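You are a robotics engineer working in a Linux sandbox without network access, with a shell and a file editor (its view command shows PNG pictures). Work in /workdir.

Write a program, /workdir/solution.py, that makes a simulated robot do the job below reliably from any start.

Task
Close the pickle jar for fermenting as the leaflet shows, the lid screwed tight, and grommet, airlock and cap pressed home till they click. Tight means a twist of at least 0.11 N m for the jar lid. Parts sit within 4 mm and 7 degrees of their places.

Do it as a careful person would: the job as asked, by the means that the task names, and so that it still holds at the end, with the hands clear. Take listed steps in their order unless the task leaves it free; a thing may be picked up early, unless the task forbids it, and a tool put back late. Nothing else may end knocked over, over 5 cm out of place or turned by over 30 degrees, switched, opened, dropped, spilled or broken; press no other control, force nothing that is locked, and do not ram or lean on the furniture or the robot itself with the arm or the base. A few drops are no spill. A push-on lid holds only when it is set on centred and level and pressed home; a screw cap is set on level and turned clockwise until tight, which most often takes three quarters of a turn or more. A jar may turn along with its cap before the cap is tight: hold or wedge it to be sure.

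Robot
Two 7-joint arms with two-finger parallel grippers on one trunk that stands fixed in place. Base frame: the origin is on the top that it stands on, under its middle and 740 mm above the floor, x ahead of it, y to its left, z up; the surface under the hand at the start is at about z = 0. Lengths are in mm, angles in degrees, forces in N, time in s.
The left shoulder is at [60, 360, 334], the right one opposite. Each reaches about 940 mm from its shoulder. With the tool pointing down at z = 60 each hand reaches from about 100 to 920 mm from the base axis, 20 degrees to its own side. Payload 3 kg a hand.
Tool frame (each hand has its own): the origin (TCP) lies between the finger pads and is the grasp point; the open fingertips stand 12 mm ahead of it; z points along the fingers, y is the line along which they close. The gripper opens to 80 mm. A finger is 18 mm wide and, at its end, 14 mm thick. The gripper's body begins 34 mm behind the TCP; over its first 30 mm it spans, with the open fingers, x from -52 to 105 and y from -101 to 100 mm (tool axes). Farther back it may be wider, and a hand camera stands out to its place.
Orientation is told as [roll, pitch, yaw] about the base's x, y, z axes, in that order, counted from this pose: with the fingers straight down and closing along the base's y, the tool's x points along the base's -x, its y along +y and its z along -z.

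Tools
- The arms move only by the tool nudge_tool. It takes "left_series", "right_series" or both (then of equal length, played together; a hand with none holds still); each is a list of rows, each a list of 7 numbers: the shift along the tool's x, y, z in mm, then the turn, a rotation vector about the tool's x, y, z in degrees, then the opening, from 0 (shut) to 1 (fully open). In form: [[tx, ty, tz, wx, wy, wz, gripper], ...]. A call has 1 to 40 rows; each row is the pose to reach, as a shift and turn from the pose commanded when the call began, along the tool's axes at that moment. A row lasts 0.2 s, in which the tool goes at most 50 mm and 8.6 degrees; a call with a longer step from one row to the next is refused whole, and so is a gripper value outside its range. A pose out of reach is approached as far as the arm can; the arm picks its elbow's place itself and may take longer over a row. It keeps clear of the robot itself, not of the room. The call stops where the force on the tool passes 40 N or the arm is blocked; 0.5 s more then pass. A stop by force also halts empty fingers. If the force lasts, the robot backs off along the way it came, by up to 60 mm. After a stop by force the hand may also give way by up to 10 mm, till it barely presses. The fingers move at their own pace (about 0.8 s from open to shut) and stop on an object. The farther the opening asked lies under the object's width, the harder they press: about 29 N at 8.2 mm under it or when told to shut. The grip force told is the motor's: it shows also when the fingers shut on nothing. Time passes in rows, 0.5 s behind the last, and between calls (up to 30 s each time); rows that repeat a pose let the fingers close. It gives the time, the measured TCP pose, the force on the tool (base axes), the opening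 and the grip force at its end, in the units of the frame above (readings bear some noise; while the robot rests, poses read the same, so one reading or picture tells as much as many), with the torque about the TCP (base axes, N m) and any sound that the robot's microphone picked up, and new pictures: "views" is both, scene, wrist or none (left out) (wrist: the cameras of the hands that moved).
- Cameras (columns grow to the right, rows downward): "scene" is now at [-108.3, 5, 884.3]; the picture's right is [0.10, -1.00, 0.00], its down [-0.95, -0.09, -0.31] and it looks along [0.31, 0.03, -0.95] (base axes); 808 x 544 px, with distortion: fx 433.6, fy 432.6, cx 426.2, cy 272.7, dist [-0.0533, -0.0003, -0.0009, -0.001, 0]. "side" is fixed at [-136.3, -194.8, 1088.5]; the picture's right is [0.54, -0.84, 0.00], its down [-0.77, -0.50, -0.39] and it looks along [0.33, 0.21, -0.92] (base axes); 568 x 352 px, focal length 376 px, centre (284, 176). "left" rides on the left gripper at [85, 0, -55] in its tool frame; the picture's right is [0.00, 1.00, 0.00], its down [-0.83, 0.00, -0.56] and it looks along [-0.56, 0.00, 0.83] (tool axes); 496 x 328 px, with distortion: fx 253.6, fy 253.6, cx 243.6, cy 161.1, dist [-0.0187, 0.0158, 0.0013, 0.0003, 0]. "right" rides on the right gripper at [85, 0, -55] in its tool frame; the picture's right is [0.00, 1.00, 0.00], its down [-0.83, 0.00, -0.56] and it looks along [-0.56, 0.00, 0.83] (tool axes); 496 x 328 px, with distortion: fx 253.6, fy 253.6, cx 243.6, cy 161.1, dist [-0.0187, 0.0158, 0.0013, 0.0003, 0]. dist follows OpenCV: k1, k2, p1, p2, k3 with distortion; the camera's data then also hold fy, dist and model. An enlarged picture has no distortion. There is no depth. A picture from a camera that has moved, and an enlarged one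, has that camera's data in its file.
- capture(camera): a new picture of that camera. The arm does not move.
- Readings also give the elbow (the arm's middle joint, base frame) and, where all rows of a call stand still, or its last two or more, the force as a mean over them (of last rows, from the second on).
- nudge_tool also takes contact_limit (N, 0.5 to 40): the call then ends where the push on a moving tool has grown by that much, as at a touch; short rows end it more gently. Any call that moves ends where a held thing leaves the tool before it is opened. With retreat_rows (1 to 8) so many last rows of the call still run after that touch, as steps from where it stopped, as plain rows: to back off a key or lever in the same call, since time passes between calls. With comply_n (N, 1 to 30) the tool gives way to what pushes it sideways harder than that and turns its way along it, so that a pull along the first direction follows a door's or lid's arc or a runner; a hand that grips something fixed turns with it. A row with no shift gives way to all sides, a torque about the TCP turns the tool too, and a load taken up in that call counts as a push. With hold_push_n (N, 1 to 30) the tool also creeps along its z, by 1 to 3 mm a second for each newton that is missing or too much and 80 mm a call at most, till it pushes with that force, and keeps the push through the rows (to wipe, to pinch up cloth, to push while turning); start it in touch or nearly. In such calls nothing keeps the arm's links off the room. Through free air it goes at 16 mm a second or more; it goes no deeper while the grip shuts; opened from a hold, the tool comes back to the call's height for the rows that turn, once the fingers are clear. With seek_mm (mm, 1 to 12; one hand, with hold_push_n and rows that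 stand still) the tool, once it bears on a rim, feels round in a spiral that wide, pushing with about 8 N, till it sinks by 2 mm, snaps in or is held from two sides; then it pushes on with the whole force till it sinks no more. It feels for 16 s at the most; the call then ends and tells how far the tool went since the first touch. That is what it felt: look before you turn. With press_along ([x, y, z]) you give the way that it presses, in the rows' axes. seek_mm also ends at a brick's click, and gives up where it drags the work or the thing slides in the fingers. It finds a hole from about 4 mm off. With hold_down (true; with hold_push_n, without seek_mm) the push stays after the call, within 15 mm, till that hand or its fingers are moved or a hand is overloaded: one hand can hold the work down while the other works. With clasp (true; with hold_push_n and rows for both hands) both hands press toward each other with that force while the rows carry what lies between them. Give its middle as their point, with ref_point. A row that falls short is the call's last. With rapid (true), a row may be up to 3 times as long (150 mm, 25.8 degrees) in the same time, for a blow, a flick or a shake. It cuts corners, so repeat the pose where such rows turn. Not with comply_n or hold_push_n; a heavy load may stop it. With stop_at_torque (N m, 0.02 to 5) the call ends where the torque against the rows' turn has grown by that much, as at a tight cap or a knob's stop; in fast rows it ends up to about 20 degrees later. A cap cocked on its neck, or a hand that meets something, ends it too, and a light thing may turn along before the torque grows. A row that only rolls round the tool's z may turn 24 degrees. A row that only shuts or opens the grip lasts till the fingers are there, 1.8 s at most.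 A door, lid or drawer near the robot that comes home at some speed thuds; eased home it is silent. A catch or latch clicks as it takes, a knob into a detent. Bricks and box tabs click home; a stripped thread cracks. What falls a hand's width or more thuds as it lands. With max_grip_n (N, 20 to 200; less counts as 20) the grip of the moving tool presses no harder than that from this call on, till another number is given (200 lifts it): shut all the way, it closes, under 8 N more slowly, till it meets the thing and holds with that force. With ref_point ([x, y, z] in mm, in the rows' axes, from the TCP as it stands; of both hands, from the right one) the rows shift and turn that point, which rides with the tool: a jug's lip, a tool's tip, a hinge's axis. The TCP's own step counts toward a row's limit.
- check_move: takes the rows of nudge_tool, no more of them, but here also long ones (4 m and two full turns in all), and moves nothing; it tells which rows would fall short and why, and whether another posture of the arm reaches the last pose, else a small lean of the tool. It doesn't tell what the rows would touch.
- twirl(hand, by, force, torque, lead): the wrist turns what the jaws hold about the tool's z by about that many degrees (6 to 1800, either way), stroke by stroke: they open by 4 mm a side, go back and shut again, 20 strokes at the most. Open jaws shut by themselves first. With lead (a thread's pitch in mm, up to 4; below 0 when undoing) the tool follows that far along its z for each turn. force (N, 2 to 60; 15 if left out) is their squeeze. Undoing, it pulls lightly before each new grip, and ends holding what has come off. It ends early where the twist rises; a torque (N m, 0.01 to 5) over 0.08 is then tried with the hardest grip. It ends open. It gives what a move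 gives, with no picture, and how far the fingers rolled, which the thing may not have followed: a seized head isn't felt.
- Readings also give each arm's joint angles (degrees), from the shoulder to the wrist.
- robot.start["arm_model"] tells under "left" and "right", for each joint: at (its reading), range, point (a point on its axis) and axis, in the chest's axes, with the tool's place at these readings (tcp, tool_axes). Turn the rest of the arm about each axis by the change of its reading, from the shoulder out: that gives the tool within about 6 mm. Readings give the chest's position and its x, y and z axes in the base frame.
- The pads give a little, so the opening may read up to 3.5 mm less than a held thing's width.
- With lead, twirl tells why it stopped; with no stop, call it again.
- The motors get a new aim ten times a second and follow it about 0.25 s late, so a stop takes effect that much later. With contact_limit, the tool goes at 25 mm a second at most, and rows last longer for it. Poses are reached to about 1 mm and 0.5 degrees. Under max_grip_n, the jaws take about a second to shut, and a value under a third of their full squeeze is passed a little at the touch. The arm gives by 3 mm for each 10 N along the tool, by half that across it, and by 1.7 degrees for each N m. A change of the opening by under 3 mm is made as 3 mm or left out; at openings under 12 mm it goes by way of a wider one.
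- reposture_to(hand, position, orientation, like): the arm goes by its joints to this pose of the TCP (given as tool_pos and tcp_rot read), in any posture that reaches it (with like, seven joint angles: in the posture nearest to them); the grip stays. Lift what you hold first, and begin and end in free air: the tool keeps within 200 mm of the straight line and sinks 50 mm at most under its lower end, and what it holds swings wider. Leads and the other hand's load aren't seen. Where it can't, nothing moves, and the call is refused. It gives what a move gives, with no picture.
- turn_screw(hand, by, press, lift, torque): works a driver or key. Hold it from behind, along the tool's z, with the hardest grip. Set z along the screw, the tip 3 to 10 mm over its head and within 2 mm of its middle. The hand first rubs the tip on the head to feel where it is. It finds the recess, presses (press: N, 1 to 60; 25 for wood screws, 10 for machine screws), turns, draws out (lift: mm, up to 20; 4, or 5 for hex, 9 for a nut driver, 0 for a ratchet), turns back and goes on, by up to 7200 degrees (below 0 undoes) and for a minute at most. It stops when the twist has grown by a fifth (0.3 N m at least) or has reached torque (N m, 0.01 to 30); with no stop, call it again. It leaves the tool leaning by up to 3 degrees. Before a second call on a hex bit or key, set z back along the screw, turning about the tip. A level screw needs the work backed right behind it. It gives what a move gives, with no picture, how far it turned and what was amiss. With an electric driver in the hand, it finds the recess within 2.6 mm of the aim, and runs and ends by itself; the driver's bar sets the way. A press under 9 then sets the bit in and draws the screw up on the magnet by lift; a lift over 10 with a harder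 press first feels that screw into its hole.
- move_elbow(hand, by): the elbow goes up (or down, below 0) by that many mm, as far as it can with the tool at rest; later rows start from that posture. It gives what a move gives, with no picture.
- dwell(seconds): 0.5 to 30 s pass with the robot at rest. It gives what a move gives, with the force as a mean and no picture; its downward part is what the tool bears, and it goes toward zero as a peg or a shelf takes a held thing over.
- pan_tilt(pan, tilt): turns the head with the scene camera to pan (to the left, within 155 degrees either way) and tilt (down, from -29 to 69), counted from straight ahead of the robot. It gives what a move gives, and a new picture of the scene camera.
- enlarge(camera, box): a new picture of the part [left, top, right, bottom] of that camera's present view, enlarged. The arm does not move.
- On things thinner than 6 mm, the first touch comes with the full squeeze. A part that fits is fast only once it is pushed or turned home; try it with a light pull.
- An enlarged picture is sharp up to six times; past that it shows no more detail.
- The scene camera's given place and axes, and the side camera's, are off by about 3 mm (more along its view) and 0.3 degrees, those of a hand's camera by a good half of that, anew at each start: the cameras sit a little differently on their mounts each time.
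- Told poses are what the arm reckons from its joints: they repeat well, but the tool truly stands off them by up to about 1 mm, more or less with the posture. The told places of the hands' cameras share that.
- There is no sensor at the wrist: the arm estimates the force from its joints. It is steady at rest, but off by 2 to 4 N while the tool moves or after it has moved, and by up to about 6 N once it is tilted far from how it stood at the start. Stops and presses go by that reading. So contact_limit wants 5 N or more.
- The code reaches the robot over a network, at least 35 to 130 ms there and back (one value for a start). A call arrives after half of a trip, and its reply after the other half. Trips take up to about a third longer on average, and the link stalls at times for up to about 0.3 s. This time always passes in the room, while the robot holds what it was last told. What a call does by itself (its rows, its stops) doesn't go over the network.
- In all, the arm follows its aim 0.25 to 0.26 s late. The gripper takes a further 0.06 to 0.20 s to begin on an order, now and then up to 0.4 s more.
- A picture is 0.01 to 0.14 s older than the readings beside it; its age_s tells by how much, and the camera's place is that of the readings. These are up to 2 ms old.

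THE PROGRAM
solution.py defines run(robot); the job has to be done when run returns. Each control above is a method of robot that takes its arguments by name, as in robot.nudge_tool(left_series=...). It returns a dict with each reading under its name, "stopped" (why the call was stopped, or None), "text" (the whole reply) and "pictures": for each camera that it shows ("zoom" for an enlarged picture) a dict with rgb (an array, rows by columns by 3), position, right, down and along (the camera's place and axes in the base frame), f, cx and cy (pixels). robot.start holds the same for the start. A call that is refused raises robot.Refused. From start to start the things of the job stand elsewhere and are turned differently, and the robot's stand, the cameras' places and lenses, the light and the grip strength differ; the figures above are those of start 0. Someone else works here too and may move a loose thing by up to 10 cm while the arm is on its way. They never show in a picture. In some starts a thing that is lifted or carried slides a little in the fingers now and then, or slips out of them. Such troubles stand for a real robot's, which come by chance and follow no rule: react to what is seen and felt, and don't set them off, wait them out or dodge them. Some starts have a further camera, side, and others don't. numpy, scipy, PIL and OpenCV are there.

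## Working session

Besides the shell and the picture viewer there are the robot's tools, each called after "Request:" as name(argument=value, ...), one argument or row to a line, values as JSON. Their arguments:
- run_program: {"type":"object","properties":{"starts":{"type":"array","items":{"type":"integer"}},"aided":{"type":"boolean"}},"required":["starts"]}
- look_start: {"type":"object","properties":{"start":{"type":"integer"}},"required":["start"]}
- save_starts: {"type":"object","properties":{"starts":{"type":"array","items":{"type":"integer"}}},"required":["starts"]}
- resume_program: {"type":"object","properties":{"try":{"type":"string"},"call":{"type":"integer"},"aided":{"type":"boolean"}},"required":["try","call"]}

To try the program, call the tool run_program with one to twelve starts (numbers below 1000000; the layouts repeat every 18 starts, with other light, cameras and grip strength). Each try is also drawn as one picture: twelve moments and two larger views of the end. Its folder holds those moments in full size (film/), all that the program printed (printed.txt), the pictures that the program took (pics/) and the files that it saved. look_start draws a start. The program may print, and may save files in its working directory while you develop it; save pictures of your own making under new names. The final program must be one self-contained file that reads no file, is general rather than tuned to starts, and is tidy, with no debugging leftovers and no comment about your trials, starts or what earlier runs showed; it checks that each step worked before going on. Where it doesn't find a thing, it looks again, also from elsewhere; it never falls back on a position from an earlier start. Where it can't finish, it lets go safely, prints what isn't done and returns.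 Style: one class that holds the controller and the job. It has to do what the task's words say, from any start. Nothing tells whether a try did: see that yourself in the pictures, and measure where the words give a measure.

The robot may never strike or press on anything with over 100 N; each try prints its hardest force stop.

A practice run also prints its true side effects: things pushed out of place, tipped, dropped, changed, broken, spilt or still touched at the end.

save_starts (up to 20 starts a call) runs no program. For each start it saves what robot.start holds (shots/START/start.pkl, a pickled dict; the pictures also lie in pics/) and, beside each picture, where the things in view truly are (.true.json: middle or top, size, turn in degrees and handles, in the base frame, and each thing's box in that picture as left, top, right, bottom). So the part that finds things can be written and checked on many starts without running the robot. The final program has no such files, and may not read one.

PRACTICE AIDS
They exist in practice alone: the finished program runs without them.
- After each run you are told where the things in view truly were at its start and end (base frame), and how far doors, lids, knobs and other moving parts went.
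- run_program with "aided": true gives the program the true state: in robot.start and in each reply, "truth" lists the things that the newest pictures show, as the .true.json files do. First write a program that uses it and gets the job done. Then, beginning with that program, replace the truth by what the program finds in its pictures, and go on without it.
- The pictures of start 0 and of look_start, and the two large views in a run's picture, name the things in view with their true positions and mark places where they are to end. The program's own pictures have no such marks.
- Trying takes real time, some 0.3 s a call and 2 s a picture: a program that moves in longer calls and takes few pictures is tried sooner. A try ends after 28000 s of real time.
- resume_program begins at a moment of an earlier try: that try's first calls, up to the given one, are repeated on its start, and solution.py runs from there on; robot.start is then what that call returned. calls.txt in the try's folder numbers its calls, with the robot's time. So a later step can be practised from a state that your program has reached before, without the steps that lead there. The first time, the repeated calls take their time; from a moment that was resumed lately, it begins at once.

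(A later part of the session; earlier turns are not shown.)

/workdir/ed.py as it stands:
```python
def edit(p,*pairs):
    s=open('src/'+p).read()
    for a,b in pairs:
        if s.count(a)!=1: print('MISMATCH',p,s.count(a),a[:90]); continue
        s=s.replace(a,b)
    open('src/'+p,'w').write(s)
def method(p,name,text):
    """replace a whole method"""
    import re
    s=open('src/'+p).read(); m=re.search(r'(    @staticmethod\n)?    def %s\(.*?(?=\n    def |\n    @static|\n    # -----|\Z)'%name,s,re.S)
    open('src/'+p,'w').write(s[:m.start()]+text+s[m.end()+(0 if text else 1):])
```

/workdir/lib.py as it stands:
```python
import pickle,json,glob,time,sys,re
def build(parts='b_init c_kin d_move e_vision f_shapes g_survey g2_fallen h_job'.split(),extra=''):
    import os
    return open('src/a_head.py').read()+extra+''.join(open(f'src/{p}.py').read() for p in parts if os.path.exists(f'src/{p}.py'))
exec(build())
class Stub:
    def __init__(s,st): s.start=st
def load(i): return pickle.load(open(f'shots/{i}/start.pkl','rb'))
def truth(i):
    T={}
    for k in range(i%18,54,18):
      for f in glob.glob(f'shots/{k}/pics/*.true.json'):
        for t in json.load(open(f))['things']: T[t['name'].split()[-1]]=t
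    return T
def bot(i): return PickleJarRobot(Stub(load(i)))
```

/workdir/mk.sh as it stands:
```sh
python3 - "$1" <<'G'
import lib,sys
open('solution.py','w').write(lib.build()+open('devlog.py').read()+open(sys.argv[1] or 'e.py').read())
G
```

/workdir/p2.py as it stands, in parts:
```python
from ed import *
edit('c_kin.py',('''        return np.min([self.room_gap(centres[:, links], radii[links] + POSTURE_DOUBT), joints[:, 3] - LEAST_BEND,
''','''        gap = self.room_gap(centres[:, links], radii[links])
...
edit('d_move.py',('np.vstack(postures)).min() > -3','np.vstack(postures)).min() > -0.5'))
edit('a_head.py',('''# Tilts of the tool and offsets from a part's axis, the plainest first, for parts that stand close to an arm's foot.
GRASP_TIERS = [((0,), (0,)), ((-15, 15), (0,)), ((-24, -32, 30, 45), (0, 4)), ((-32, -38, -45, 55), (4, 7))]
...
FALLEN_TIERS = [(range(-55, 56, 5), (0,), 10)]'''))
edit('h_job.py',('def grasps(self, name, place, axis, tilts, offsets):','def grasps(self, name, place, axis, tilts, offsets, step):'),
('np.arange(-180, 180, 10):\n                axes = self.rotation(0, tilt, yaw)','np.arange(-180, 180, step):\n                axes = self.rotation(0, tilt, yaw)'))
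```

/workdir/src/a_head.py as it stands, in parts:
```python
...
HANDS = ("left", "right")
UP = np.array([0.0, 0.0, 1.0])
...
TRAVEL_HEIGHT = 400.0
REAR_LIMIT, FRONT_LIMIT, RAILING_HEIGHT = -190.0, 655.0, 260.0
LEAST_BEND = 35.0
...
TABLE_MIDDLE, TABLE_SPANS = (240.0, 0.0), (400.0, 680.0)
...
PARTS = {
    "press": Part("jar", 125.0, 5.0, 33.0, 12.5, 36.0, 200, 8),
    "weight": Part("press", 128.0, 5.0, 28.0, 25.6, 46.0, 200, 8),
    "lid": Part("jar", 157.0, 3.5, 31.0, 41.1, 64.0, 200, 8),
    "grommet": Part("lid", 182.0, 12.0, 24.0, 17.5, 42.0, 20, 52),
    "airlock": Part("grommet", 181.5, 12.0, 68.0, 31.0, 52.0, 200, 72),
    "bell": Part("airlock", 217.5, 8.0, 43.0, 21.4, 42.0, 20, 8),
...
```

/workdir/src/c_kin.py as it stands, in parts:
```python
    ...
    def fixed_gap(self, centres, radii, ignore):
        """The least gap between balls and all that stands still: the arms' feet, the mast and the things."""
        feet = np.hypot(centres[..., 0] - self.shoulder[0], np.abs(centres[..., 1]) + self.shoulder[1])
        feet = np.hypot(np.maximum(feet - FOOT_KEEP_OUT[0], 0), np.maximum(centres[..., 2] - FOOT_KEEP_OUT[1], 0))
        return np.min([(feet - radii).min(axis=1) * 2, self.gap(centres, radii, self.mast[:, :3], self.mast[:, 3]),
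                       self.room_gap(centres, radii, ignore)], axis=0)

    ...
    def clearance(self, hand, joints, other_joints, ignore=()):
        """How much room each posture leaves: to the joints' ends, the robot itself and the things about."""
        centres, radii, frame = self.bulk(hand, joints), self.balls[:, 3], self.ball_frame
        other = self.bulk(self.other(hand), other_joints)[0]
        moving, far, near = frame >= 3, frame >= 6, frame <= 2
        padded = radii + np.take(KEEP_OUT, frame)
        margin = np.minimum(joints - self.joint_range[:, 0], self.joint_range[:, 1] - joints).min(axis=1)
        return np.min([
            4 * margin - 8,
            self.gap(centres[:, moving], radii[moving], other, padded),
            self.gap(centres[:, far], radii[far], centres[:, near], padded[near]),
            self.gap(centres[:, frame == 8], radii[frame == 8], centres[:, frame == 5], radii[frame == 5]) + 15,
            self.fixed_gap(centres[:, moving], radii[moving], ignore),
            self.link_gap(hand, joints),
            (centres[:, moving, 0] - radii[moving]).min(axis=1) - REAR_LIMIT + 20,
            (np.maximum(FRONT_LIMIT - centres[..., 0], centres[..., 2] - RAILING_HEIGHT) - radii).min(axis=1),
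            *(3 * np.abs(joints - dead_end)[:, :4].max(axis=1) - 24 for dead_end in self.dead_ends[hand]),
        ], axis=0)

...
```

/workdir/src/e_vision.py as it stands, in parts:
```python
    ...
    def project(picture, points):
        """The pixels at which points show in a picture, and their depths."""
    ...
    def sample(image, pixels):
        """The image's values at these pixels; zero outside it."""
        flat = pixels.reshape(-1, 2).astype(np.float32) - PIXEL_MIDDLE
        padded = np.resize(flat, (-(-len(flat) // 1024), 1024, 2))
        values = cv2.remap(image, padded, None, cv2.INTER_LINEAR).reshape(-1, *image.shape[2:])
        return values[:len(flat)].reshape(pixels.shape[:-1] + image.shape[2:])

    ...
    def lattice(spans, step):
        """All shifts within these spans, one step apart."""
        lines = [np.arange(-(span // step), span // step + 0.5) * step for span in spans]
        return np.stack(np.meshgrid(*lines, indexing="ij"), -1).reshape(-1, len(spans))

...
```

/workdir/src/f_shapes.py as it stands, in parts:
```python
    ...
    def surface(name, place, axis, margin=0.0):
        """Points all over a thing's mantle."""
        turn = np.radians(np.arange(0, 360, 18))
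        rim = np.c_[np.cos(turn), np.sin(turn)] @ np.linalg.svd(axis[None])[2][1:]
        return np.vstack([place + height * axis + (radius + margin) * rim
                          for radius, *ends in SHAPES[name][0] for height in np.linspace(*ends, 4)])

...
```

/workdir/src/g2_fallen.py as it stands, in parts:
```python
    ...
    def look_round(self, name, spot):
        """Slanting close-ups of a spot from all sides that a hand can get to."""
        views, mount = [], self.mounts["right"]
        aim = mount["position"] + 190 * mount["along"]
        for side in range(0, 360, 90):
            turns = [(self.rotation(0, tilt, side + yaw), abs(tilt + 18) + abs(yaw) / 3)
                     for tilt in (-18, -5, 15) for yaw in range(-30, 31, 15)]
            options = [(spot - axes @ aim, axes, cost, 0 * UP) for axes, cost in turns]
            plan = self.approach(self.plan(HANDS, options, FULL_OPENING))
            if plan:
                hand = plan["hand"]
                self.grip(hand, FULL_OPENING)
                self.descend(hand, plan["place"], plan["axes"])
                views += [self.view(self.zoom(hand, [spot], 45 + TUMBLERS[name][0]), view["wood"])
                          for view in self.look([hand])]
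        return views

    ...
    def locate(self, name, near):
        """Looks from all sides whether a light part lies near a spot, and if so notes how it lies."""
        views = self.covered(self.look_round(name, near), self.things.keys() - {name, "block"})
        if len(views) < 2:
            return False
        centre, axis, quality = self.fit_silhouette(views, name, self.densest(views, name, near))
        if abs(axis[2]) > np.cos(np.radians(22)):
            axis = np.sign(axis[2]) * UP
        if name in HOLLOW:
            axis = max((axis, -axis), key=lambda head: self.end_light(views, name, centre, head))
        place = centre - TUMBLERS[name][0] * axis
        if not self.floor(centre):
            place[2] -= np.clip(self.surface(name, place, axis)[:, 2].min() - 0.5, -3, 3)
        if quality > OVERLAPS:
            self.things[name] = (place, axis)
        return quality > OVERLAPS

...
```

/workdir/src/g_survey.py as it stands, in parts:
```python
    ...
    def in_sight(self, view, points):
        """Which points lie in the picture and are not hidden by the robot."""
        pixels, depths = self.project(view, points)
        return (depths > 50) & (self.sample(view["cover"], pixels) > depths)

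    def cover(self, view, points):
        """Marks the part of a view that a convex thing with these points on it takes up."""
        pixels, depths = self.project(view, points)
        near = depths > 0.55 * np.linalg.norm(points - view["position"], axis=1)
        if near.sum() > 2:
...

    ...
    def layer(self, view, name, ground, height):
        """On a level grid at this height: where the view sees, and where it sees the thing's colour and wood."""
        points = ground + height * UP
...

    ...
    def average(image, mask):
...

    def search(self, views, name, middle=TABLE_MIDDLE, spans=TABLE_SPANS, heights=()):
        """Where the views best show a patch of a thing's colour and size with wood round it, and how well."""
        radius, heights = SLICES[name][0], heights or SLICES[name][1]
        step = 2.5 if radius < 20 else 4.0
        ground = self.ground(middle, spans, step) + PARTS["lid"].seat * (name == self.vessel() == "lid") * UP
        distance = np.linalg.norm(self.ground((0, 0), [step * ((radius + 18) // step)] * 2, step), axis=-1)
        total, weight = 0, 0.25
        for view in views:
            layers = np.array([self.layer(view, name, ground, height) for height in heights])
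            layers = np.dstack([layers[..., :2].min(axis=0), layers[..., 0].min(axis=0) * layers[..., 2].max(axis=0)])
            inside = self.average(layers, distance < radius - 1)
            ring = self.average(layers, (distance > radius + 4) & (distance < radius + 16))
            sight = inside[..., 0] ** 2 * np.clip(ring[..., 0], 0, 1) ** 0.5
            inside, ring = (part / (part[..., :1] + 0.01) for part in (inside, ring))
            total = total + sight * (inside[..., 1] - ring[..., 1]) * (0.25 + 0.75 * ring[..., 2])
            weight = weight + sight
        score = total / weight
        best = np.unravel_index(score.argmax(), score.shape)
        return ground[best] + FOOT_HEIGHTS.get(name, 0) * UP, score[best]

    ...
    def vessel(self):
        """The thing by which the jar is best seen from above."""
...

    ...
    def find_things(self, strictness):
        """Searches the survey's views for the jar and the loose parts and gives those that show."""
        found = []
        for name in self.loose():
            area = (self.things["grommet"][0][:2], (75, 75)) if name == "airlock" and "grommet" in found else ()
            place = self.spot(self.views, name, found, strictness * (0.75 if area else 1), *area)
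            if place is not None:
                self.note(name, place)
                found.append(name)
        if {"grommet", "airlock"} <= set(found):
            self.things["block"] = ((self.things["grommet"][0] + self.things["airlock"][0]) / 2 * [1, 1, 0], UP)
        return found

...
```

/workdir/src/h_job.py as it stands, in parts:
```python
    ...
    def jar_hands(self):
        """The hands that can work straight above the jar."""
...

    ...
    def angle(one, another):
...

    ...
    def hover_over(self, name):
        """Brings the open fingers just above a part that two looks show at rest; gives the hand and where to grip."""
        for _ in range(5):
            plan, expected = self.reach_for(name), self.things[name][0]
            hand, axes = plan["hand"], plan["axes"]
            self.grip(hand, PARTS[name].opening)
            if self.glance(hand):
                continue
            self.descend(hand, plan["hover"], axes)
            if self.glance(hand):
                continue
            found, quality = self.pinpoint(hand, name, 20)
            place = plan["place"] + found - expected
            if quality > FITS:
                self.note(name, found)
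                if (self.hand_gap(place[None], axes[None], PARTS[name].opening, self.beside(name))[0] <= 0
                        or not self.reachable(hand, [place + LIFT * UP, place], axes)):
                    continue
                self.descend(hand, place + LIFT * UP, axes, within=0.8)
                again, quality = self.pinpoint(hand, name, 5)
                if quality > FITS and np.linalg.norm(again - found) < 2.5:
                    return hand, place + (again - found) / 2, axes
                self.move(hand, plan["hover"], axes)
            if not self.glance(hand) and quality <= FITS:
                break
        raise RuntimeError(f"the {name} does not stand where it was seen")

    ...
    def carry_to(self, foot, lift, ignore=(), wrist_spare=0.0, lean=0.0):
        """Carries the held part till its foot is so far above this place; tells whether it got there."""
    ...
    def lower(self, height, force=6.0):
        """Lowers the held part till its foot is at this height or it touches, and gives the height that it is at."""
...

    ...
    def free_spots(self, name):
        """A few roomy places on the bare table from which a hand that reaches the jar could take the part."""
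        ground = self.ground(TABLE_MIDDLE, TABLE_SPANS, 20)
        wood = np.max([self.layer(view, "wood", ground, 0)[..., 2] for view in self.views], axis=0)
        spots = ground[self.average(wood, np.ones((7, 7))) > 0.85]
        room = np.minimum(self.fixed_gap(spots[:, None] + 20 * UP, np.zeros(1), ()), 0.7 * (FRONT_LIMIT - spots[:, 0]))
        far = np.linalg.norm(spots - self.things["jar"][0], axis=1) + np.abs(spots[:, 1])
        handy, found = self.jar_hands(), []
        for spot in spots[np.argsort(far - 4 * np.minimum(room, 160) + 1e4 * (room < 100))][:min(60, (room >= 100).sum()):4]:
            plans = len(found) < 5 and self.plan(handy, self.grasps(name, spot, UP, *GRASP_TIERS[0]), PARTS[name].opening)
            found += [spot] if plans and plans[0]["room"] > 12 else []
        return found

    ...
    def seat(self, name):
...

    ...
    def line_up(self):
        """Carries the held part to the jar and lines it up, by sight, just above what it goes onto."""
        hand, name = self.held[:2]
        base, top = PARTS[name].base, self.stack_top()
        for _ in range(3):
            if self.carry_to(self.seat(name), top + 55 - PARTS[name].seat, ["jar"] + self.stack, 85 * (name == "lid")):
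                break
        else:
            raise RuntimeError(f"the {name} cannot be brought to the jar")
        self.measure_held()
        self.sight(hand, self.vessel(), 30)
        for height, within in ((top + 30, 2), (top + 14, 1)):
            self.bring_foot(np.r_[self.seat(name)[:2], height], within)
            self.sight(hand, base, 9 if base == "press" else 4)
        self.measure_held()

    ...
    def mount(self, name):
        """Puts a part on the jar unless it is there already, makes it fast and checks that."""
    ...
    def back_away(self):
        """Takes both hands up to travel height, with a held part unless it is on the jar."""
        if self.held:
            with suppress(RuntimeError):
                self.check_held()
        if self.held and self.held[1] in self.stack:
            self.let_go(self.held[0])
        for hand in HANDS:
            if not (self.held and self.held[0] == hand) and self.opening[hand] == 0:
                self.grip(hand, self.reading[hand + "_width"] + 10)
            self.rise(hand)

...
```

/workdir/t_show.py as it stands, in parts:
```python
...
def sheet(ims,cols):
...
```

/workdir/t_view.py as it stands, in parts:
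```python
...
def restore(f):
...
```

View /workdir/v/a.png

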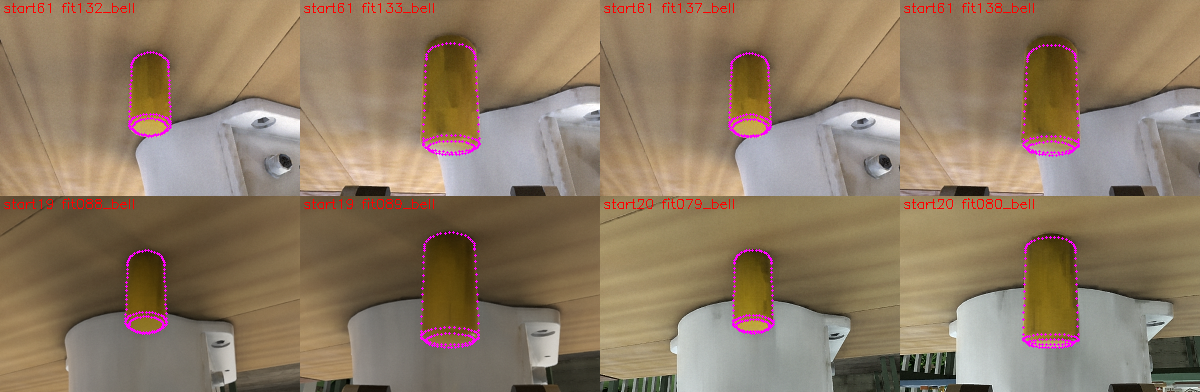

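```bash
cd /workdir && cp -r src src_021 && cat > p3.py <<'E'
from ed import *
edit('a_head.py',('REAR_LIMIT, FRONT_LIMIT, RAILING_HEIGHT = -190.0, 655.0, 260.0','REAR_LIMIT, RAILINGS, RAILING_HEIGHT = -190.0, (-160.0, 655.0), 260.0'),
('31.0, 52.0, 200, 72)','31.0, 52.0, 200, 60)'))
edit('c_kin.py',('''        margin = np.minimum(joints - self''','''        between = np.minimum(centres[..., 0] - RAILINGS[0], RAILINGS[1] - centres[..., 0])
        margin = np.minimum(joints - self'''),
('(np.maximum(FRONT_LIMIT - centres[..., 0], centres[..., 2] - RAILING_HEIGHT) - radii).min(axis=1),','(np.maximum(between, centres[..., 2] - RAILING_HEIGHT) - radii)[:, moving].min(axis=1),'))
edit('g_survey.py',('''            area = (self.things["grommet"][0][:2], (75, 75)) if name == "airlock" and "grommet" in found else ()
            place = self.spot(self.views, name, found, strictness * (0.75 if area else 1), *area)
''','''            area = ()
            if name == "airlock" and "grommet" in found:
                area = self.things["grommet"][0][:2], (75, 75)
            elif name == self.vessel() and self.stack:
                area = self.things[name][0][:2], (125, 125)
            place = self.spot(self.views, name, found, strictness * (0.75 if area else 1), *area)
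'''))
edit('g2_fallen.py',('''        aim = mount["position"] + 190 * mount["along"]
''',''),
('''            options = [(spot - axes @ aim, axes, cost, 0 * UP) for axes, cost in turns]
''','''            options = [(spot - axes @ (mount["position"] + distance * mount["along"]), axes, cost + distance / 4, 0 * UP)
                       for axes, cost in turns for distance in (190, 330)]
'''),
('''            place[2] -= np.clip(self.surface(name, place, axis)[:, 2].min() - 0.5, -3, 3)
''','''            place[2] -= np.clip(self.surface(name, place, axis)[:, 2].min() - 0.5, -3, 3)
            place[2] *= axis[2] < 1
'''),
('''        for _ in range(3):
            finds =''','''        taken = self.lattice((100, 70, 30), 10) + [-30, 0, 30]
        for _ in range(3):
            for view in views:
                self.cover(view, taken)
            finds ='''),
('''            for view in views:
                self.cover(view, np.r_[place[:2], height] + self.lattice((30, 30, 10), 10))
''','''            taken = self.lattice((30, 30, 10), 10) + np.r_[place[:2], height]
'''))
edit('h_job.py',('np.linalg.norm(again - found) < 2.5','np.linalg.norm(again - found) < 4'),
('''        room = np.minimum(self.fixed_gap(spots[:, None] + 20 * UP, np.zeros(1), ()), 0.7 * (FRONT_LIMIT - spots[:, 0]))
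''','''        room = np.minimum(self.fixed_gap(spots[:, None] + 20 * UP, np.array([90.0]), ()), RAILINGS[1] - 140 - spots[:, 0])
'''),
('''        handy, found = self.jar_hands(), []
        for spot in spots[np.argsort(far - 4 * np.minimum(room, 160) + 1e4 * (room < 100))][:min(60, (room >= 100).sum()):4]:''','''        handy, found = self.jar_hands() or HANDS, []
        for spot in spots[np.argsort(far - 4 * np.minimum(room, 80) + 1e4 * (room < 0))][:min(60, (room >= 0).sum()):4]:'''),
('''        for _ in range(3):
            if self.carry_to(self.seat(name), top + 55 - PARTS''','''        # The camera of a slanting hand sees the jar only from lower down.
        hover = top + (55 if self.angle(self.held[3], -UP) < 30 else 28)
        for _ in range(3):
            if self.carry_to(self.seat(name), hover - PARTS'''),
('''            if self.held:
                self.lower(-2)
                self.let_go''','''            if self.held:
                self.lower(60, force=12)
                self.lower(-2, force=9)
                self.let_go'''))
E
python3 p3.py; cat > t_free.py <<'E'
from t_view import *
for D in sorted(glob.glob('runs/021_start*')):
    V=[]
    for f in sorted(glob.glob(D+'/view*.pkl'))[:4]:
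        j,d=restore(f); V.append(j.view(d['view']))
    j,d=restore(sorted(glob.glob(D+'/view*.pkl'))[5]); j.views=[v for v in V if v]; t=time.time()
    print(D[-2:],[s[:2].astype(int).tolist() for s in j.free_spots('lid')],round(time.time()-t,1))
E
python3 t_free.py; grep -n "lower(self" -A8 src/h_job.py
```

```text
52 [[380, 0], [420, 0], [420, 20], [380, -60], [400, -60]] 12.3
53 [[300, 60], [500, -100], [500, -160], [320, -360], [440, -340]] 12.9
54 [[320, -20], [340, -20], [400, -40], [440, -100], [420, -40]] 12.1
55 [[320, -20], [440, -80], [400, -40], [300, 0], [420, -40]] 11.9
56 [[460, 0], [500, 0], [320, -340], [300, -320], [260, -280]] 10.6
57 [[440, -40], [420, -20], [420, -40], [460, -80], [480, -120]] 11.4
58 [[360, -60], [440, -100], [340, -40], [340, 20], [460, -100]] 11.5
59 [[260, -160]] 7.3
60 [[400, -20], [400, -40], [360, 20], [340, 0], [400, 20]] 11.8
61 [[440, 0], [420, 0], [460, -20], [460, -40], [400, -20]] 11.9
62 [[400, -280], [440, -280], [440, -300], [420, -320], [380, -320]] 14.4
63 [[140, -120], [180, -160], [500, -60], [200, -200], [480, -80]] 9.8
115:    def lower(self, height, force=6.0):
116-        """Lowers the held part till its foot is at this height or it touches, and gives the height that it is at."""
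117-        hand = self.held[0]
118-        place, axes = self.pose(hand)
119-        self.glide(hand, place + (height - self.held_part()[1][2]) * UP, axes, pace=2, contact_limit=force)
120-        self.check_held()
121-        return self.held_part()[1][2]
122-
123-    def push(self, hand):
```

```bash
cd /workdir && cat > t_free2.py <<'E'
from t_view import *
from t_show import sheet
ims=[]
for D in ['runs/021_start59','runs/021_start62','runs/021_start63']:
    fs=sorted(glob.glob(D+'/view*.pkl')); acc=0; wt=1e-3; V=[]
    for f in fs[:4]:
        j,d=restore(f); v=j.view(d['view']); g=j.ground((240,0),(400,680),3.5)
        if not v: continue
        V.append(v); s=j.in_sight(v,g)[...,None]*(3 if 'hand' in v else .3); acc=acc+s*j.sample(v['rgb'],j.project(v,g)[0]); wt=wt+s
    im=np.ascontiguousarray((acc/wt).astype(np.uint8)[::-1,::-1])
    j,d=restore(fs[5]); j.views=V
    ground = j.ground(TABLE_MIDDLE, TABLE_SPANS, 20)
    wood = np.max([j.layer(view, "wood", ground, 0)[..., 2] for view in V], axis=0)
    for s in ground[j.average(wood, np.ones((7, 7))) > 0.85]: cv2.circle(im,(int((680-s[1])/3.5),int((640-s[0])/3.5)),1,(0,0,255),-1)
    for s in j.free_spots('lid'): cv2.circle(im,(int((680-s[1])/3.5),int((640-s[0])/3.5)),3,(255,0,255),-1)
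    ims.append(im)
sheet(ims,3)
E
python3 t_free2.py
```

```text
(no output)
```

View /workdir/v/a.png

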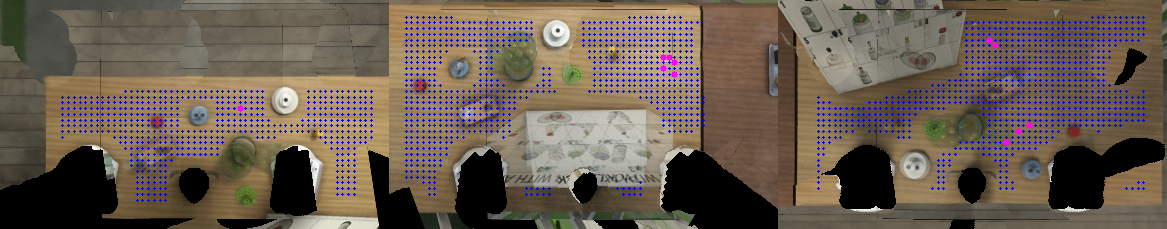

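```bash
cd /workdir && cat > p4.py <<'E'
from ed import *
edit('h_job.py',('1e4 * (room < 0))][:min(60, (room >= 0).sum()):4]','1e4 * (room < -20))][:min(60, (room >= -20).sum()):4]'))
E
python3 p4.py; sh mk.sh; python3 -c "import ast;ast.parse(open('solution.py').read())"
```

```text
(no output)
```

Request:
run_program(
  starts=[20,22,23,25,26,29,30,31,32,34,40,51],
  aided=true,
)

```text
start 20: the program ran to its end; ended at 970 s after 629 calls; force stops 0; side effects: none; picture: runs/022_start20/film.png
truly, at the start (base frame, mm): pickle jar middle [173.0, 55.0, 85.0], turned -116.0 degrees; pickle press middle [230.0, 177.0, 20.0], turned -90.0 degrees; stoneware weight middle [138.0, -184.0, 15.0], turned -95.0 degrees; airlock bell middle [166.0, 321.0, 22.0], turned -81.0 degrees; jar lid middle [24.0, 122.0, 17.0], turned -64.0 degrees; rubber grommet middle [342.0, -94.0, 29.0], turned -62.0 degrees; airlock middle [371.0, -149.0, 49.0], turned -62.0 degrees; dust cap middle [-5.0, -168.0, 7.0], turned -54.0 degrees; leaflet middle [432.0, 312.0, 133.0], turned -100.0 degrees
truly, at the end (base frame, mm): pickle jar middle [174.0, 60.0, 85.0], turned -129.0 degrees; airlock bell middle [174.0, 61.0, 239.0], turned -41.0 degrees; jar lid middle [174.0, 60.0, 174.0], turned -97.0 degrees; rubber grommet middle [174.0, 60.0, 192.0], turned -24.0 degrees; airlock middle [174.0, 60.0, 222.0], turned -21.0 degrees; dust cap middle [174.0, 60.0, 260.0], turned -104.0 degrees
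The jar is closed: press, weight, lid, grommet, airlock, bell, cap are in their places.
real 2851 attempts ['cap', 'cap', 'cap', 'cap'] ['snap', 'snap', 'snap, p', 'snap']

start 22: the program ran to its end; ended at 820 s after 491 calls; force stops 0; side effects: none; picture: runs/022_start22/film.png
truly, at the start (base frame, mm): pickle jar middle [190.0, -10.0, 85.0], turned -107.0 degrees; pickle press middle [307.0, 155.0, 20.0], turned -114.0 degrees; stoneware weight middle [140.0, -182.0, 15.0], turned -111.0 degrees; airlock bell middle [44.0, 239.0, 22.0], turned -106.0 degrees; jar lid middle [75.0, 144.0, 17.0], turned -110.0 degrees; rubber grommet middle [268.0, -192.0, 29.0], turned -94.0 degrees; airlock middle [263.0, -254.0, 49.0], turned -94.0 degrees; dust cap middle [152.0, -273.0, 7.0], turned -68.0 degrees; leaflet middle [514.0, 272.0, 133.0], turned -90.0 degrees; parts block middle [265.0, -224.0, 14.0], turned -94.0 degrees
truly, at the end (base frame, mm): pickle jar middle [190.0, -4.0, 85.0], turned -121.0 degrees; airlock bell middle [44.0, 239.0, 22.0], turned -106.0 degrees; jar lid middle [190.0, -4.0, 174.0], turned 9.0 degrees; rubber grommet middle [190.0, -4.0, 192.0], turned 33.0 degrees; airlock middle [173.0, -298.0, 16.0], turned 176.0 degrees; dust cap middle [148.0, -271.0, 7.0], turned -69.0 degrees; parts block middle [265.0, -224.0, 14.0], turned -94.0 degrees
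Stopped, because no hand can reach the airlock. Not done: airlock, bell, cap
real 2229 attempts ['airlock', 'airlock', 'airlock', 'airlock'] ['snap']

start 23: the program ran to its end; ended at 596 s after 353 calls; force stops 0; side effects: pickles airlock on the floor; picture: runs/022_start23/film.png
truly, at the start (base frame, mm): pickle jar middle [114.0, -169.0, 85.0], turned 63.0 degrees; pickle press middle [-45.0, -179.0, 20.0], turned 100.0 degrees; stoneware weight middle [235.0, -16.0, 15.0], turned 90.0 degrees; airlock bell middle [176.0, -425.0, 22.0], turned 96.0 degrees; jar lid middle [286.0, -315.0, 17.0], turned 96.0 degrees; rubber grommet middle [121.0, 104.0, 29.0], turned 119.0 degrees; airlock middle [91.0, 158.0, 49.0], turned 119.0 degrees; dust cap middle [213.0, 127.0, 7.0], turned 85.0 degrees
truly, at the end (base frame, mm): pickle jar middle [116.0, -170.0, 85.0], turned 60.0 degrees; pickle press middle [118.0, -171.0, 145.0], turned 117.0 degrees; stoneware weight middle [118.0, -172.0, 142.0], turned 79.0 degrees; airlock bell middle [176.0, -425.0, 22.0], turned 96.0 degrees; jar lid middle [116.0, -170.0, 174.0], turned 159.0 degrees; rubber grommet middle [116.0, -170.0, 192.0], turned 65.0 degrees; airlock middle [714.0, -200.0, -724.0], turned -150.0 degrees; dust cap middle [213.0, 127.0, 7.0], turned 85.0 degrees
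Stopped, because there is no free spot for the airlock. Not done: airlock, bell, cap
real 1945 attempts ['airlock', 'airlock', 'airlock', 'airlock'] ['snap', 'thud']

start 25: the program ran to its end; ended at 787 s after 528 calls; force stops 0; side effects: none; picture: runs/022_start25/film.png
truly, at the start (base frame, mm): pickle jar middle [229.0, 28.0, 85.0], turned -102.0 degrees; pickle press middle [224.0, 167.0, 20.0], turned -89.0 degrees; stoneware weight middle [145.0, -97.0, 15.0], turned -79.0 degrees; airlock bell middle [138.0, 247.0, 22.0], turned -92.0 degrees; jar lid middle [53.0, 183.0, 17.0], turned -107.0 degrees; rubber grommet middle [282.0, -114.0, 29.0], turned -106.0 degrees; airlock middle [265.0, -174.0, 49.0], turned -106.0 degrees; dust cap middle [-10.0, -231.0, 7.0], turned -59.0 degrees; parts block middle [274.0, -145.0, 14.0], turned -106.0 degrees; leaflet middle [421.0, 408.0, 133.0], turned -96.0 degrees
truly, at the end (base frame, mm): pickle jar middle [227.0, 32.0, 85.0], turned -106.0 degrees; pickle press middle [228.0, 33.0, 145.0], turned 131.0 degrees; stoneware weight middle [229.0, 33.0, 142.0], turned -95.0 degrees; airlock bell middle [227.0, 33.0, 239.0], turned -153.0 degrees; jar lid middle [227.0, 32.0, 174.0], turned 67.0 degrees; rubber grommet middle [227.0, 32.0, 192.0], turned -110.0 degrees; airlock middle [227.0, 32.0, 222.0], turned -100.0 degrees; dust cap middle [227.0, 32.0, 260.0], turned -158.0 degrees; parts block middle [274.0, -145.0, 14.0], turned -106.0 degrees
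The jar is closed: press, weight, lid, grommet, airlock, bell, cap are in their places.
real 2360 attempts ['cap', 'cap', 'cap'] ['snap', 'snap', 'snap']

start 26: the program ran to its end; ended at 462 s after 294 calls; force stops 0; side effects: none; picture: runs/022_start26/film.png
truly, at the start (base frame, mm): pickle jar middle [404.0, 225.0, 85.0], turned 100.0 degrees; pickle press middle [382.0, 39.0, 20.0], turned 88.0 degrees; stoneware weight middle [401.0, 432.0, 15.0], turned 60.0 degrees; airlock bell middle [452.0, -109.0, 22.0], turned 61.0 degrees; jar lid middle [515.0, 97.0, 17.0], turned 85.0 degrees; rubber grommet middle [264.0, 328.0, 29.0], turned 111.0 degrees; airlock middle [242.0, 386.0, 49.0], turned 111.0 degrees; dust cap middle [342.0, 568.0, 7.0], turned 58.0 degrees; parts block middle [252.0, 358.0, 14.0], turned 111.0 degrees
truly, at the end (base frame, mm): pickle jar middle [408.0, 226.0, 85.0], turned 87.0 degrees; pickle press middle [408.0, 228.0, 145.0], turned 51.0 degrees; stoneware weight middle [408.0, 228.0, 142.0], turned 17.0 degrees; airlock bell middle [452.0, -109.0, 22.0], turned 61.0 degrees; jar lid middle [408.0, 226.0, 174.0], turned -148.0 degrees; rubber grommet middle [408.0, 226.0, 192.0], turned 45.0 degrees; airlock middle [575.0, -54.0, 16.0], turned 29.0 degrees; dust cap middle [342.0, 568.0, 7.0], turned 58.0 degrees; parts block middle [252.0, 358.0, 14.0], turned 111.0 degrees
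Stopped, because there is no free spot for the airlock. Not done: airlock, bell, cap
real 1575 attempts ['airlock', 'airlock', 'airlock', 'airlock'] ['snap', 'thud']

start 29: the program ran to its end; ended at 489 s after 355 calls; force stops 0; side effects: none; picture: runs/022_start29/film.png
truly, at the start (base frame, mm): pickle jar middle [139.0, 13.0, 85.0], turned -110.0 degrees; pickle press middle [263.0, 139.0, 20.0], turned -118.0 degrees; stoneware weight middle [192.0, -204.0, 15.0], turned -88.0 degrees; airlock bell middle [286.0, 302.0, 22.0], turned -109.0 degrees; jar lid middle [98.0, 205.0, 17.0], turned -85.0 degrees; rubber grommet middle [331.0, -79.0, 29.0], turned -77.0 degrees; airlock middle [345.0, -139.0, 49.0], turned -77.0 degrees; dust cap middle [115.0, -172.0, 7.0], turned -106.0 degrees; leaflet middle [521.0, 239.0, 133.0], turned -92.0 degrees; parts block middle [338.0, -110.0, 14.0], turned -77.0 degrees
truly, at the end (base frame, mm): pickle jar middle [136.0, 16.0, 85.0], turned -114.0 degrees; pickle press middle [136.0, 17.0, 145.0], turned -82.0 degrees; airlock bell middle [136.0, 16.0, 239.0], turned -130.0 degrees; jar lid middle [136.0, 16.0, 174.0], turned 83.0 degrees; rubber grommet middle [136.0, 16.0, 192.0], turned -96.0 degrees; airlock middle [136.0, 16.0, 222.0], turned -37.0 degrees; dust cap middle [136.0, 16.0, 260.0], turned -112.0 degrees
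The jar is closed: press, weight, lid, grommet, airlock, bell, cap are in their places.
real 1702 attempts [] ['snap', 'snap', 'snap']

start 30: the program ran to its end; ended at 737 s after 488 calls; force stops 0; side effects: none; picture: runs/022_start30/film.png
truly, at the start (base frame, mm): pickle jar middle [178.0, 8.0, 85.0], turned -101.0 degrees; pickle press middle [217.0, 175.0, 20.0], turned -65.0 degrees; stoneware weight middle [39.0, -119.0, 15.0], turned -75.0 degrees; airlock bell middle [182.0, 270.0, 22.0], turned -71.0 degrees; jar lid middle [74.0, 191.0, 17.0], turned -86.0 degrees; rubber grommet middle [314.0, -41.0, 29.0], turned -106.0 degrees; airlock middle [298.0, -100.0, 49.0], turned -106.0 degrees; dust cap middle [148.0, -215.0, 7.0], turned -109.0 degrees; leaflet middle [445.0, 269.0, 133.0], turned -100.0 degrees; parts block middle [306.0, -72.0, 14.0], turned -106.0 degrees
truly, at the end (base frame, mm): pickle jar middle [178.0, 10.0, 85.0], turned -106.0 degrees; pickle press middle [178.0, 12.0, 145.0], turned -67.0 degrees; stoneware weight middle [178.0, 12.0, 142.0], turned -90.0 degrees; airlock bell middle [178.0, 9.0, 239.0], turned -115.0 degrees; jar lid middle [178.0, 10.0, 174.0], turned 112.0 degrees; rubber grommet middle [178.0, 10.0, 192.0], turned -96.0 degrees; airlock middle [178.0, 10.0, 222.0], turned -75.0 degrees; dust cap middle [178.0, 10.0, 260.0], turned -109.0 degrees; parts block middle [306.0, -72.0, 14.0], turned -106.0 degrees
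The jar is closed: press, weight, lid, grommet, airlock, bell, cap are in their places.
real 2221 attempts ['bell'] ['snap', 'snap', 'snap, p']

start 31: the program ran to its end; ended at 560 s after 388 calls; force stops 0; side effects: none; picture: runs/022_start31/film.png
truly, at the start (base frame, mm): pickle jar middle [193.0, 16.0, 85.0], turned -104.0 degrees; pickle press middle [282.0, 162.0, 20.0], turned -89.0 degrees; stoneware weight middle [129.0, -160.0, 15.0], turned -74.0 degrees; airlock bell middle [254.0, 242.0, 22.0], turned -85.0 degrees; jar lid middle [77.0, 210.0, 17.0], turned -124.0 degrees; rubber grommet middle [274.0, -169.0, 29.0], turned -121.0 degrees; airlock middle [243.0, -223.0, 49.0], turned -121.0 degrees; dust cap middle [230.0, -331.0, 7.0], turned -94.0 degrees; leaflet middle [487.0, 284.0, 133.0], turned -89.0 degrees
truly, at the end (base frame, mm): pickle jar middle [190.0, 18.0, 85.0], turned -109.0 degrees; stoneware weight middle [194.0, 17.0, 142.0], turned -50.0 degrees; airlock bell middle [191.0, 18.0, 239.0], turned -75.0 degrees; jar lid middle [190.0, 18.0, 174.0], turned 66.0 degrees; rubber grommet middle [191.0, 18.0, 192.0], turned 24.0 degrees; airlock middle [191.0, 18.0, 222.0], turned -110.0 degrees; dust cap middle [191.0, 18.0, 260.0], turned -64.0 degrees; parts block middle [258.0, -197.0, 14.0], turned -121.0 degrees
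The jar is closed: press, weight, lid, grommet, airlock, bell, cap are in their places.
real 1845 attempts [] ['snap', 'snap', 'snap, p']

start 32: the program ran to its end; ended at 619 s after 413 calls; force stops 0; side effects: none; picture: runs/022_start32/film.png
truly, at the start (base frame, mm): pickle jar middle [162.0, 33.0, 85.0], turned -85.0 degrees; pickle press middle [163.0, 199.0, 20.0], turned -97.0 degrees; stoneware weight middle [42.0, -109.0, 15.0], turned -121.0 degrees; airlock bell middle [237.0, 248.0, 22.0], turned -126.0 degrees; jar lid middle [12.0, 223.0, 17.0], turned -87.0 degrees; rubber grommet middle [204.0, -136.0, 29.0], turned -81.0 degrees; airlock middle [214.0, -198.0, 49.0], turned -81.0 degrees; dust cap middle [95.0, -209.0, 7.0], turned -107.0 degrees; leaflet middle [399.0, 167.0, 133.0], turned -97.0 degrees
truly, at the end (base frame, mm): pickle jar middle [164.0, 32.0, 85.0], turned -89.0 degrees; pickle press middle [165.0, 32.0, 145.0], turned -111.0 degrees; stoneware weight middle [165.0, 32.0, 142.0], turned -115.0 degrees; airlock bell middle [165.0, 31.0, 239.0], turned -26.0 degrees; jar lid middle [164.0, 32.0, 174.0], turned 3.0 degrees; rubber grommet middle [165.0, 31.0, 192.0], turned 25.0 degrees; airlock middle [165.0, 31.0, 222.0], turned -79.0 degrees; dust cap middle [165.0, 31.0, 260.0], turned -132.0 degrees; leaflet middle [399.0, 167.0, 133.0], turned -97.0 degrees; parts block middle [209.0, -168.0, 14.0], turned -81.0 degrees
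The jar is closed: press, weight, lid, grommet, airlock, bell, cap are in their places.
real 2012 attempts [] ['snap', 'snap', 'snap, p']

start 34: the program ran to its end; ended at 648 s after 463 calls; force stops 0; side effects: none; picture: runs/022_start34/film.png
truly, at the start (base frame, mm): pickle jar middle [157.0, 11.0, 85.0], turned -79.0 degrees; pickle press middle [193.0, 223.0, 20.0], turned -92.0 degrees; stoneware weight middle [85.0, -154.0, 15.0], turned -75.0 degrees; airlock bell middle [250.0, 321.0, 22.0], turned -67.0 degrees; jar lid middle [44.0, 195.0, 17.0], turned -97.0 degrees; rubber grommet middle [189.0, -163.0, 29.0], turned -96.0 degrees; airlock middle [182.0, -224.0, 49.0], turned -96.0 degrees; dust cap middle [202.0, -308.0, 7.0], turned -52.0 degrees; leaflet middle [402.0, 399.0, 133.0], turned -83.0 degrees
truly, at the end (base frame, mm): pickle jar middle [156.0, 15.0, 85.0], turned -86.0 degrees; pickle press middle [156.0, 18.0, 145.0], turned -100.0 degrees; stoneware weight middle [156.0, 18.0, 142.0], turned 23.0 degrees; airlock bell middle [156.0, 16.0, 239.0], turned -16.0 degrees; jar lid middle [156.0, 15.0, 174.0], turned 87.0 degrees; rubber grommet middle [156.0, 15.0, 192.0], turned 26.0 degrees; airlock middle [156.0, 15.0, 222.0], turned -97.0 degrees; dust cap middle [156.0, 15.0, 260.0], turned -57.0 degrees; parts block middle [186.0, -194.0, 14.0], turned -96.0 degrees
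The jar is closed: press, weight, lid, grommet, airlock, bell, cap are in their places.
real 2145 attempts ['weight'] ['snap', 'snap', 'snap, p']

start 40: the program ran to its end; ended at 626 s after 426 calls; force stops 0; side effects: none; picture: runs/022_start40/film.png
truly, at the start (base frame, mm): pickle jar middle [190.0, -10.0, 85.0], turned -107.0 degrees; pickle press middle [307.0, 155.0, 20.0], turned -114.0 degrees; stoneware weight middle [140.0, -182.0, 15.0], turned -111.0 degrees; airlock bell middle [44.0, 239.0, 22.0], turned -106.0 degrees; jar lid middle [75.0, 144.0, 17.0], turned -110.0 degrees; rubber grommet middle [268.0, -192.0, 29.0], turned -94.0 degrees; airlock middle [263.0, -254.0, 49.0], turned -94.0 degrees; dust cap middle [152.0, -273.0, 7.0], turned -68.0 degrees; leaflet middle [514.0, 272.0, 133.0], turned -90.0 degrees; parts block middle [265.0, -224.0, 14.0], turned -94.0 degrees
truly, at the end (base frame, mm): pickle jar middle [191.0, -7.0, 85.0], turned -111.0 degrees; pickle press middle [194.0, -6.0, 145.0], turned -107.0 degrees; stoneware weight middle [194.0, -6.0, 142.0], turned -146.0 degrees; airlock bell middle [192.0, -7.0, 239.0], turned -102.0 degrees; jar lid middle [191.0, -7.0, 174.0], turned -23.0 degrees; rubber grommet middle [191.0, -8.0, 192.0], turned 33.0 degrees; airlock middle [191.0, -8.0, 222.0], turned -75.0 degrees; dust cap middle [191.0, -8.0, 260.0], turned -88.0 degrees; parts block middle [265.0, -224.0, 14.0], turned -94.0 degrees
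The jar is closed: press, weight, lid, grommet, airlock, bell, cap are in their places.
real 2076 attempts [] ['snap', 'snap', 'snap, p']

start 51: the program ran to its end; ended at 518 s after 367 calls; force stops 0; side effects: none; picture: runs/022_start51/film.png
truly, at the start (base frame, mm): pickle jar middle [150.0, -20.0, 85.0], turned -83.0 degrees; pickle press middle [189.0, 96.0, 20.0], turned -95.0 degrees; stoneware weight middle [146.0, -186.0, 15.0], turned -116.0 degrees; airlock bell middle [186.0, 188.0, 22.0], turned -64.0 degrees; jar lid middle [67.0, 167.0, 17.0], turned -101.0 degrees; rubber grommet middle [268.0, -69.0, 29.0], turned -97.0 degrees; airlock middle [260.0, -130.0, 49.0], turned -97.0 degrees; dust cap middle [33.0, -178.0, 7.0], turned -97.0 degrees; leaflet middle [421.0, 373.0, 133.0], turned -103.0 degrees
truly, at the end (base frame, mm): pickle jar middle [149.0, -19.0, 85.0], turned -85.0 degrees; pickle press middle [151.0, -17.0, 145.0], turned -87.0 degrees; stoneware weight middle [151.0, -17.0, 142.0], turned -127.0 degrees; airlock bell middle [148.0, -17.0, 239.0], turned -64.0 degrees; jar lid middle [149.0, -19.0, 174.0], turned 33.0 degrees; rubber grommet middle [149.0, -19.0, 192.0], turned -93.0 degrees; airlock middle [149.0, -19.0, 222.0], turned -117.0 degrees; dust cap middle [149.0, -19.0, 260.0], turned -92.0 degrees; parts block middle [264.0, -101.0, 14.0], turned -97.0 degrees
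The jar is closed: press, weight, lid, grommet, airlock, bell, cap are in their places.
real 1697 attempts [] ['snap', 'snap', 'snap, p']
```

```bash
cd /workdir; for s in 22 23 26 20 25 30 34; do echo "#### $s"; grep -E "^(==|!!)|SIL|LOCATE|SLANT|WAY|heard|held thing" runs/022_start$s/log.txt | grep -v -E "^== (survey|mount)|^!! mount"| awk '/!!|thud/{f=1} f' | cut -c1-170 | uniq | head -24; done; grep -h "heard: snap, p" runs/022_*/log.txt | cut -c1-200
```

```text
#### 22
!! insert RuntimeError('the left hand does not get where it should (stopped in row 2 (left hand): the held thing left the tool; the commanded pose is now the measured one
== recover airlock
   SIL071 airlock 3 views [120.0, -357.5, 19.0] [120.0, -357.5, 19.0] tilt 73 q 0.00
   LOCATE airlock False [170.0, -322.5, 24.0] [173.0, -298.0, 16.0] 90
   SIL075 airlock 3 views [172.5, -315.0, 19.5] [171.4, -310.2, 15.8] tilt 91 q 0.90
   LOCATE airlock True [170.0, -280.0, 12.0] tilt 91 err [-0.5, 0.8, 1.1] tilt 90
== pick_up airlock
!! pick_up RuntimeError('no hand can reach the airlock')
== recover airlock
   SIL085 airlock 2 views [122.5, -317.5, 57.0] [122.5, -317.5, 57.0] tilt 73 q 0.00
   LOCATE airlock False [172.5, -325.0, 12.0] [173.0, -298.0, 16.0] 90
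   SIL089 airlock 3 views [172.5, -312.5, 19.5] [171.8, -310.7, 15.8] tilt 91 q 0.91
   LOCATE airlock True [170.0, -277.5, 12.0] tilt 91 err [-0.3, 0.3, 1.2] tilt 90
== pick_up airlock
!! pick_up RuntimeError('no hand can reach the airlock')
== recover airlock
   SIL103 airlock 3 views [120.0, -357.5, 31.5] [120.0, -357.5, 31.5] tilt 73 q 0.00
   LOCATE airlock False [170.0, -322.5, 24.0] [173.0, -298.0, 16.0] 90
   SIL107 airlock 3 views [170.0, -320.0, 19.5] [171.6, -310.2, 15.9] tilt 91 q 0.91
   LOCATE airlock True [170.0, -280.0, 12.0] tilt 91 err [-0.6, 0.7, 1.5] tilt 90
== pick_up airlock
!! pick_up RuntimeError('no hand can reach the airlock')
== recover airlock
   SIL124 airlock 3 views [122.5, -357.5, 27.0] [122.5, -357.5, 27.0] tilt 73 q 0.00
#### 23
!! set_down RuntimeError('there is no free spot for the airlock')
== recover airlock
== set_down
!! set_down RuntimeError('there is no free spot for the airlock')
== recover airlock
== set_down
!! set_down RuntimeError('there is no free spot for the airlock')
== recover airlock
== set_down
!! set_down RuntimeError('there is no free spot for the airlock')
!! recover RuntimeError('there is no free spot for the airlock')
== recover airlock
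== set_down
!! set_down RuntimeError('there is no free spot for the airlock')
!! recover RuntimeError('there is no free spot for the airlock')
== retire
== set_down
!! set_down RuntimeError('there is no free spot for the airlock')
 591.5 nudge r [470.5, 226.0, 53.6] [0.0, 34.0, -59.9] F [-0.6, 1.8, 2.4] Mz 0.06 w 41.0 0.0  {'max_grip_n': 200} ['heard: thud']
#### 26
!! insert RuntimeError('the grommet does not stand where it was seen')
== recover airlock
== insert airlock
   SLANT 48 lean 0
!! insert RuntimeError('the grommet does not stand where it was seen')
== recover airlock
== insert airlock
   SLANT 48 lean 0
!! insert RuntimeError('the grommet does not stand where it was seen')
== recover airlock
== set_down
!! set_down RuntimeError('there is no free spot for the airlock')
!! recover RuntimeError('there is no free spot for the airlock')
== recover airlock
== set_down
!! set_down RuntimeError('there is no free spot for the airlock')
!! recover RuntimeError('there is no free spot for the airlock')
== retire
== set_down
!! set_down RuntimeError('there is no free spot for the airlock')
 460.8 nudge l [406.1, 228.0, 316.9] [-0.4, 47.6, -75.4] F [-2.6, -2.7, 0.5] Mz -0.24 w 41.0 0.1   ['heard: thud']
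#### 20
!! insert RuntimeError('the airlock does not stand where it was seen')
== recover cap
== insert cap
   SLANT 43 lean 0
!! insert RuntimeError('the airlock does not stand where it was seen')
== recover cap
== insert cap
   SLANT 44 lean 0
!! insert RuntimeError('the airlock does not stand where it was seen')
== recover cap
== set_down
   SLANT 43 lean 0
   SIL146 cap 4 views [142.5, -140.0, 9.5] [141.0, -139.5, 6.2] tilt 1 q 0.97
   LOCATE cap True [142.5, -137.5, 12.0] tilt 0 err [0.0, 0.5, -0.5] tilt 0
== pick_up cap
!! pick_up RuntimeError('the cap does not stand where it was seen')
== recover cap
   SIL169 cap 4 views [85.0, -180.0, 12.0] [84.6, -180.2, 6.7] tilt 1 q 0.98
   LOCATE cap True [85.0, -180.0, 12.0] tilt 0 err [-0.4, -0.2, -0.5] tilt 0
== pick_up cap
== insert cap
== tamp cap
== inspect left cap
 964.2 nudge l [174.2, 60.3, 278.3] [0.4, -0.3, -89.9] F [1.4, 3.0, 18.7] Mz -0.04 w 0.0 38.4   ['heard: snap, pop']
#### 25
!! insert RuntimeError('the airlock does not stand where it was seen')
== recover cap
== insert cap
   SLANT 43 lean 0
!! insert RuntimeError('the airlock does not stand where it was seen')
== recover cap
== insert cap
   SLANT 44 lean 0
!! insert RuntimeError('the airlock does not stand where it was seen')
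== recover cap
== set_down
   SLANT 45 lean 0
   SIL138 cap 4 views [442.5, 0.0, 9.5] [442.4, -0.4, 6.4] tilt 180 q 0.97
   LOCATE cap True [445.0, 2.5, 12.0] tilt 0 err [0.4, -0.4, -0.5] tilt 0
== pick_up cap
== insert cap
== tamp cap
== inspect right cap
 781.7 nudge r [228.4, 31.3, 278.7] [-0.1, 0.1, 89.7] F [0.1, -2.0, 13.7] Mz 0.34 w 0.0 26.8   ['heard: snap']
== inspect right cap
== retire
#### 30
#### 34
!! insert RuntimeError('the weight cannot be brought to the jar')
== recover weight
== insert weight
== inspect left weight
== pick_up lid
== insert lid
== screw_lid right
== inspect right lid
== pick_up grommet
== insert grommet
 357.9 nudge l [155.9, 14.8, 205.8] [0.2, 0.2, -120.1] F [-3.8, 9.5, 29.2] Mz 0.06 w 21.5 22.5   ['heard: snap']
== inspect left grommet
== pick_up airlock
== insert airlock
 410.9 nudge l [155.2, 14.0, 249.6] [-0.3, 0.0, -120.0] F [-2.6, 8.4, 29.4] Mz 0.11 w 31.8 42.1   ['heard: snap']
== inspect left airlock
== pick_up bell
== set_down
   SLANT 14 lean 0
   SIL086 bell 4 views [380.1, 1.2, 22.0] [379.8, 0.2, 22.5] tilt 0 q 0.96
   LOCATE bell True [380.1, 1.2, 22.0] tilt 0 err [0.8, 0.2, -0.5] tilt 0
== pick_up bell
== insert bell
== inspect right bell
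 964.2 nudge l [174.2, 60.3, 278.3] [0.4, -0.3, -89.9] F [1.4, 3.0, 18.7] Mz -0.04 w 0.0 38.4   ['heard: snap, pop']
 725.5 nudge l [178.0, 9.4, 278.4] [0.3, -0.2, -120.0] F [-0.2, 2.7, 19.4] Mz -0.18 w 0.0 23.4   ['heard: snap, pop']
 551.2 nudge l [190.9, 16.7, 278.6] [0.3, -0.2, -119.9] F [-3.4, 2.0, 26.4] Mz 0.19 w 0.0 27.0   ['heard: snap, pop']
 610.4 nudge l [164.7, 30.5, 278.5] [0.5, 0.0, -119.9] F [-1.0, 3.5, 25.5] Mz -0.01 w 0.0 38.8   ['heard: snap, pop']
 636.6 nudge l [156.0, 14.4, 278.4] [0.1, 0.1, -119.9] F [-0.9, 2.2, 16.4] Mz -0.09 w 0.0 26.5   ['heard: snap, pop']
 617.6 nudge l [193.2, -7.4, 278.6] [0.3, -0.2, -120.0] F [-1.9, 4.9, 25.2] Mz 0.08 w 0.0 21.3   ['heard: snap, pop']
 509.7 nudge l [149.2, -18.7, 278.3] [0.5, -0.2, -120.1] F [-2.5, 5.4, 25.6] Mz 0.11 w 0.0 31.8   ['heard: snap, pop']
```

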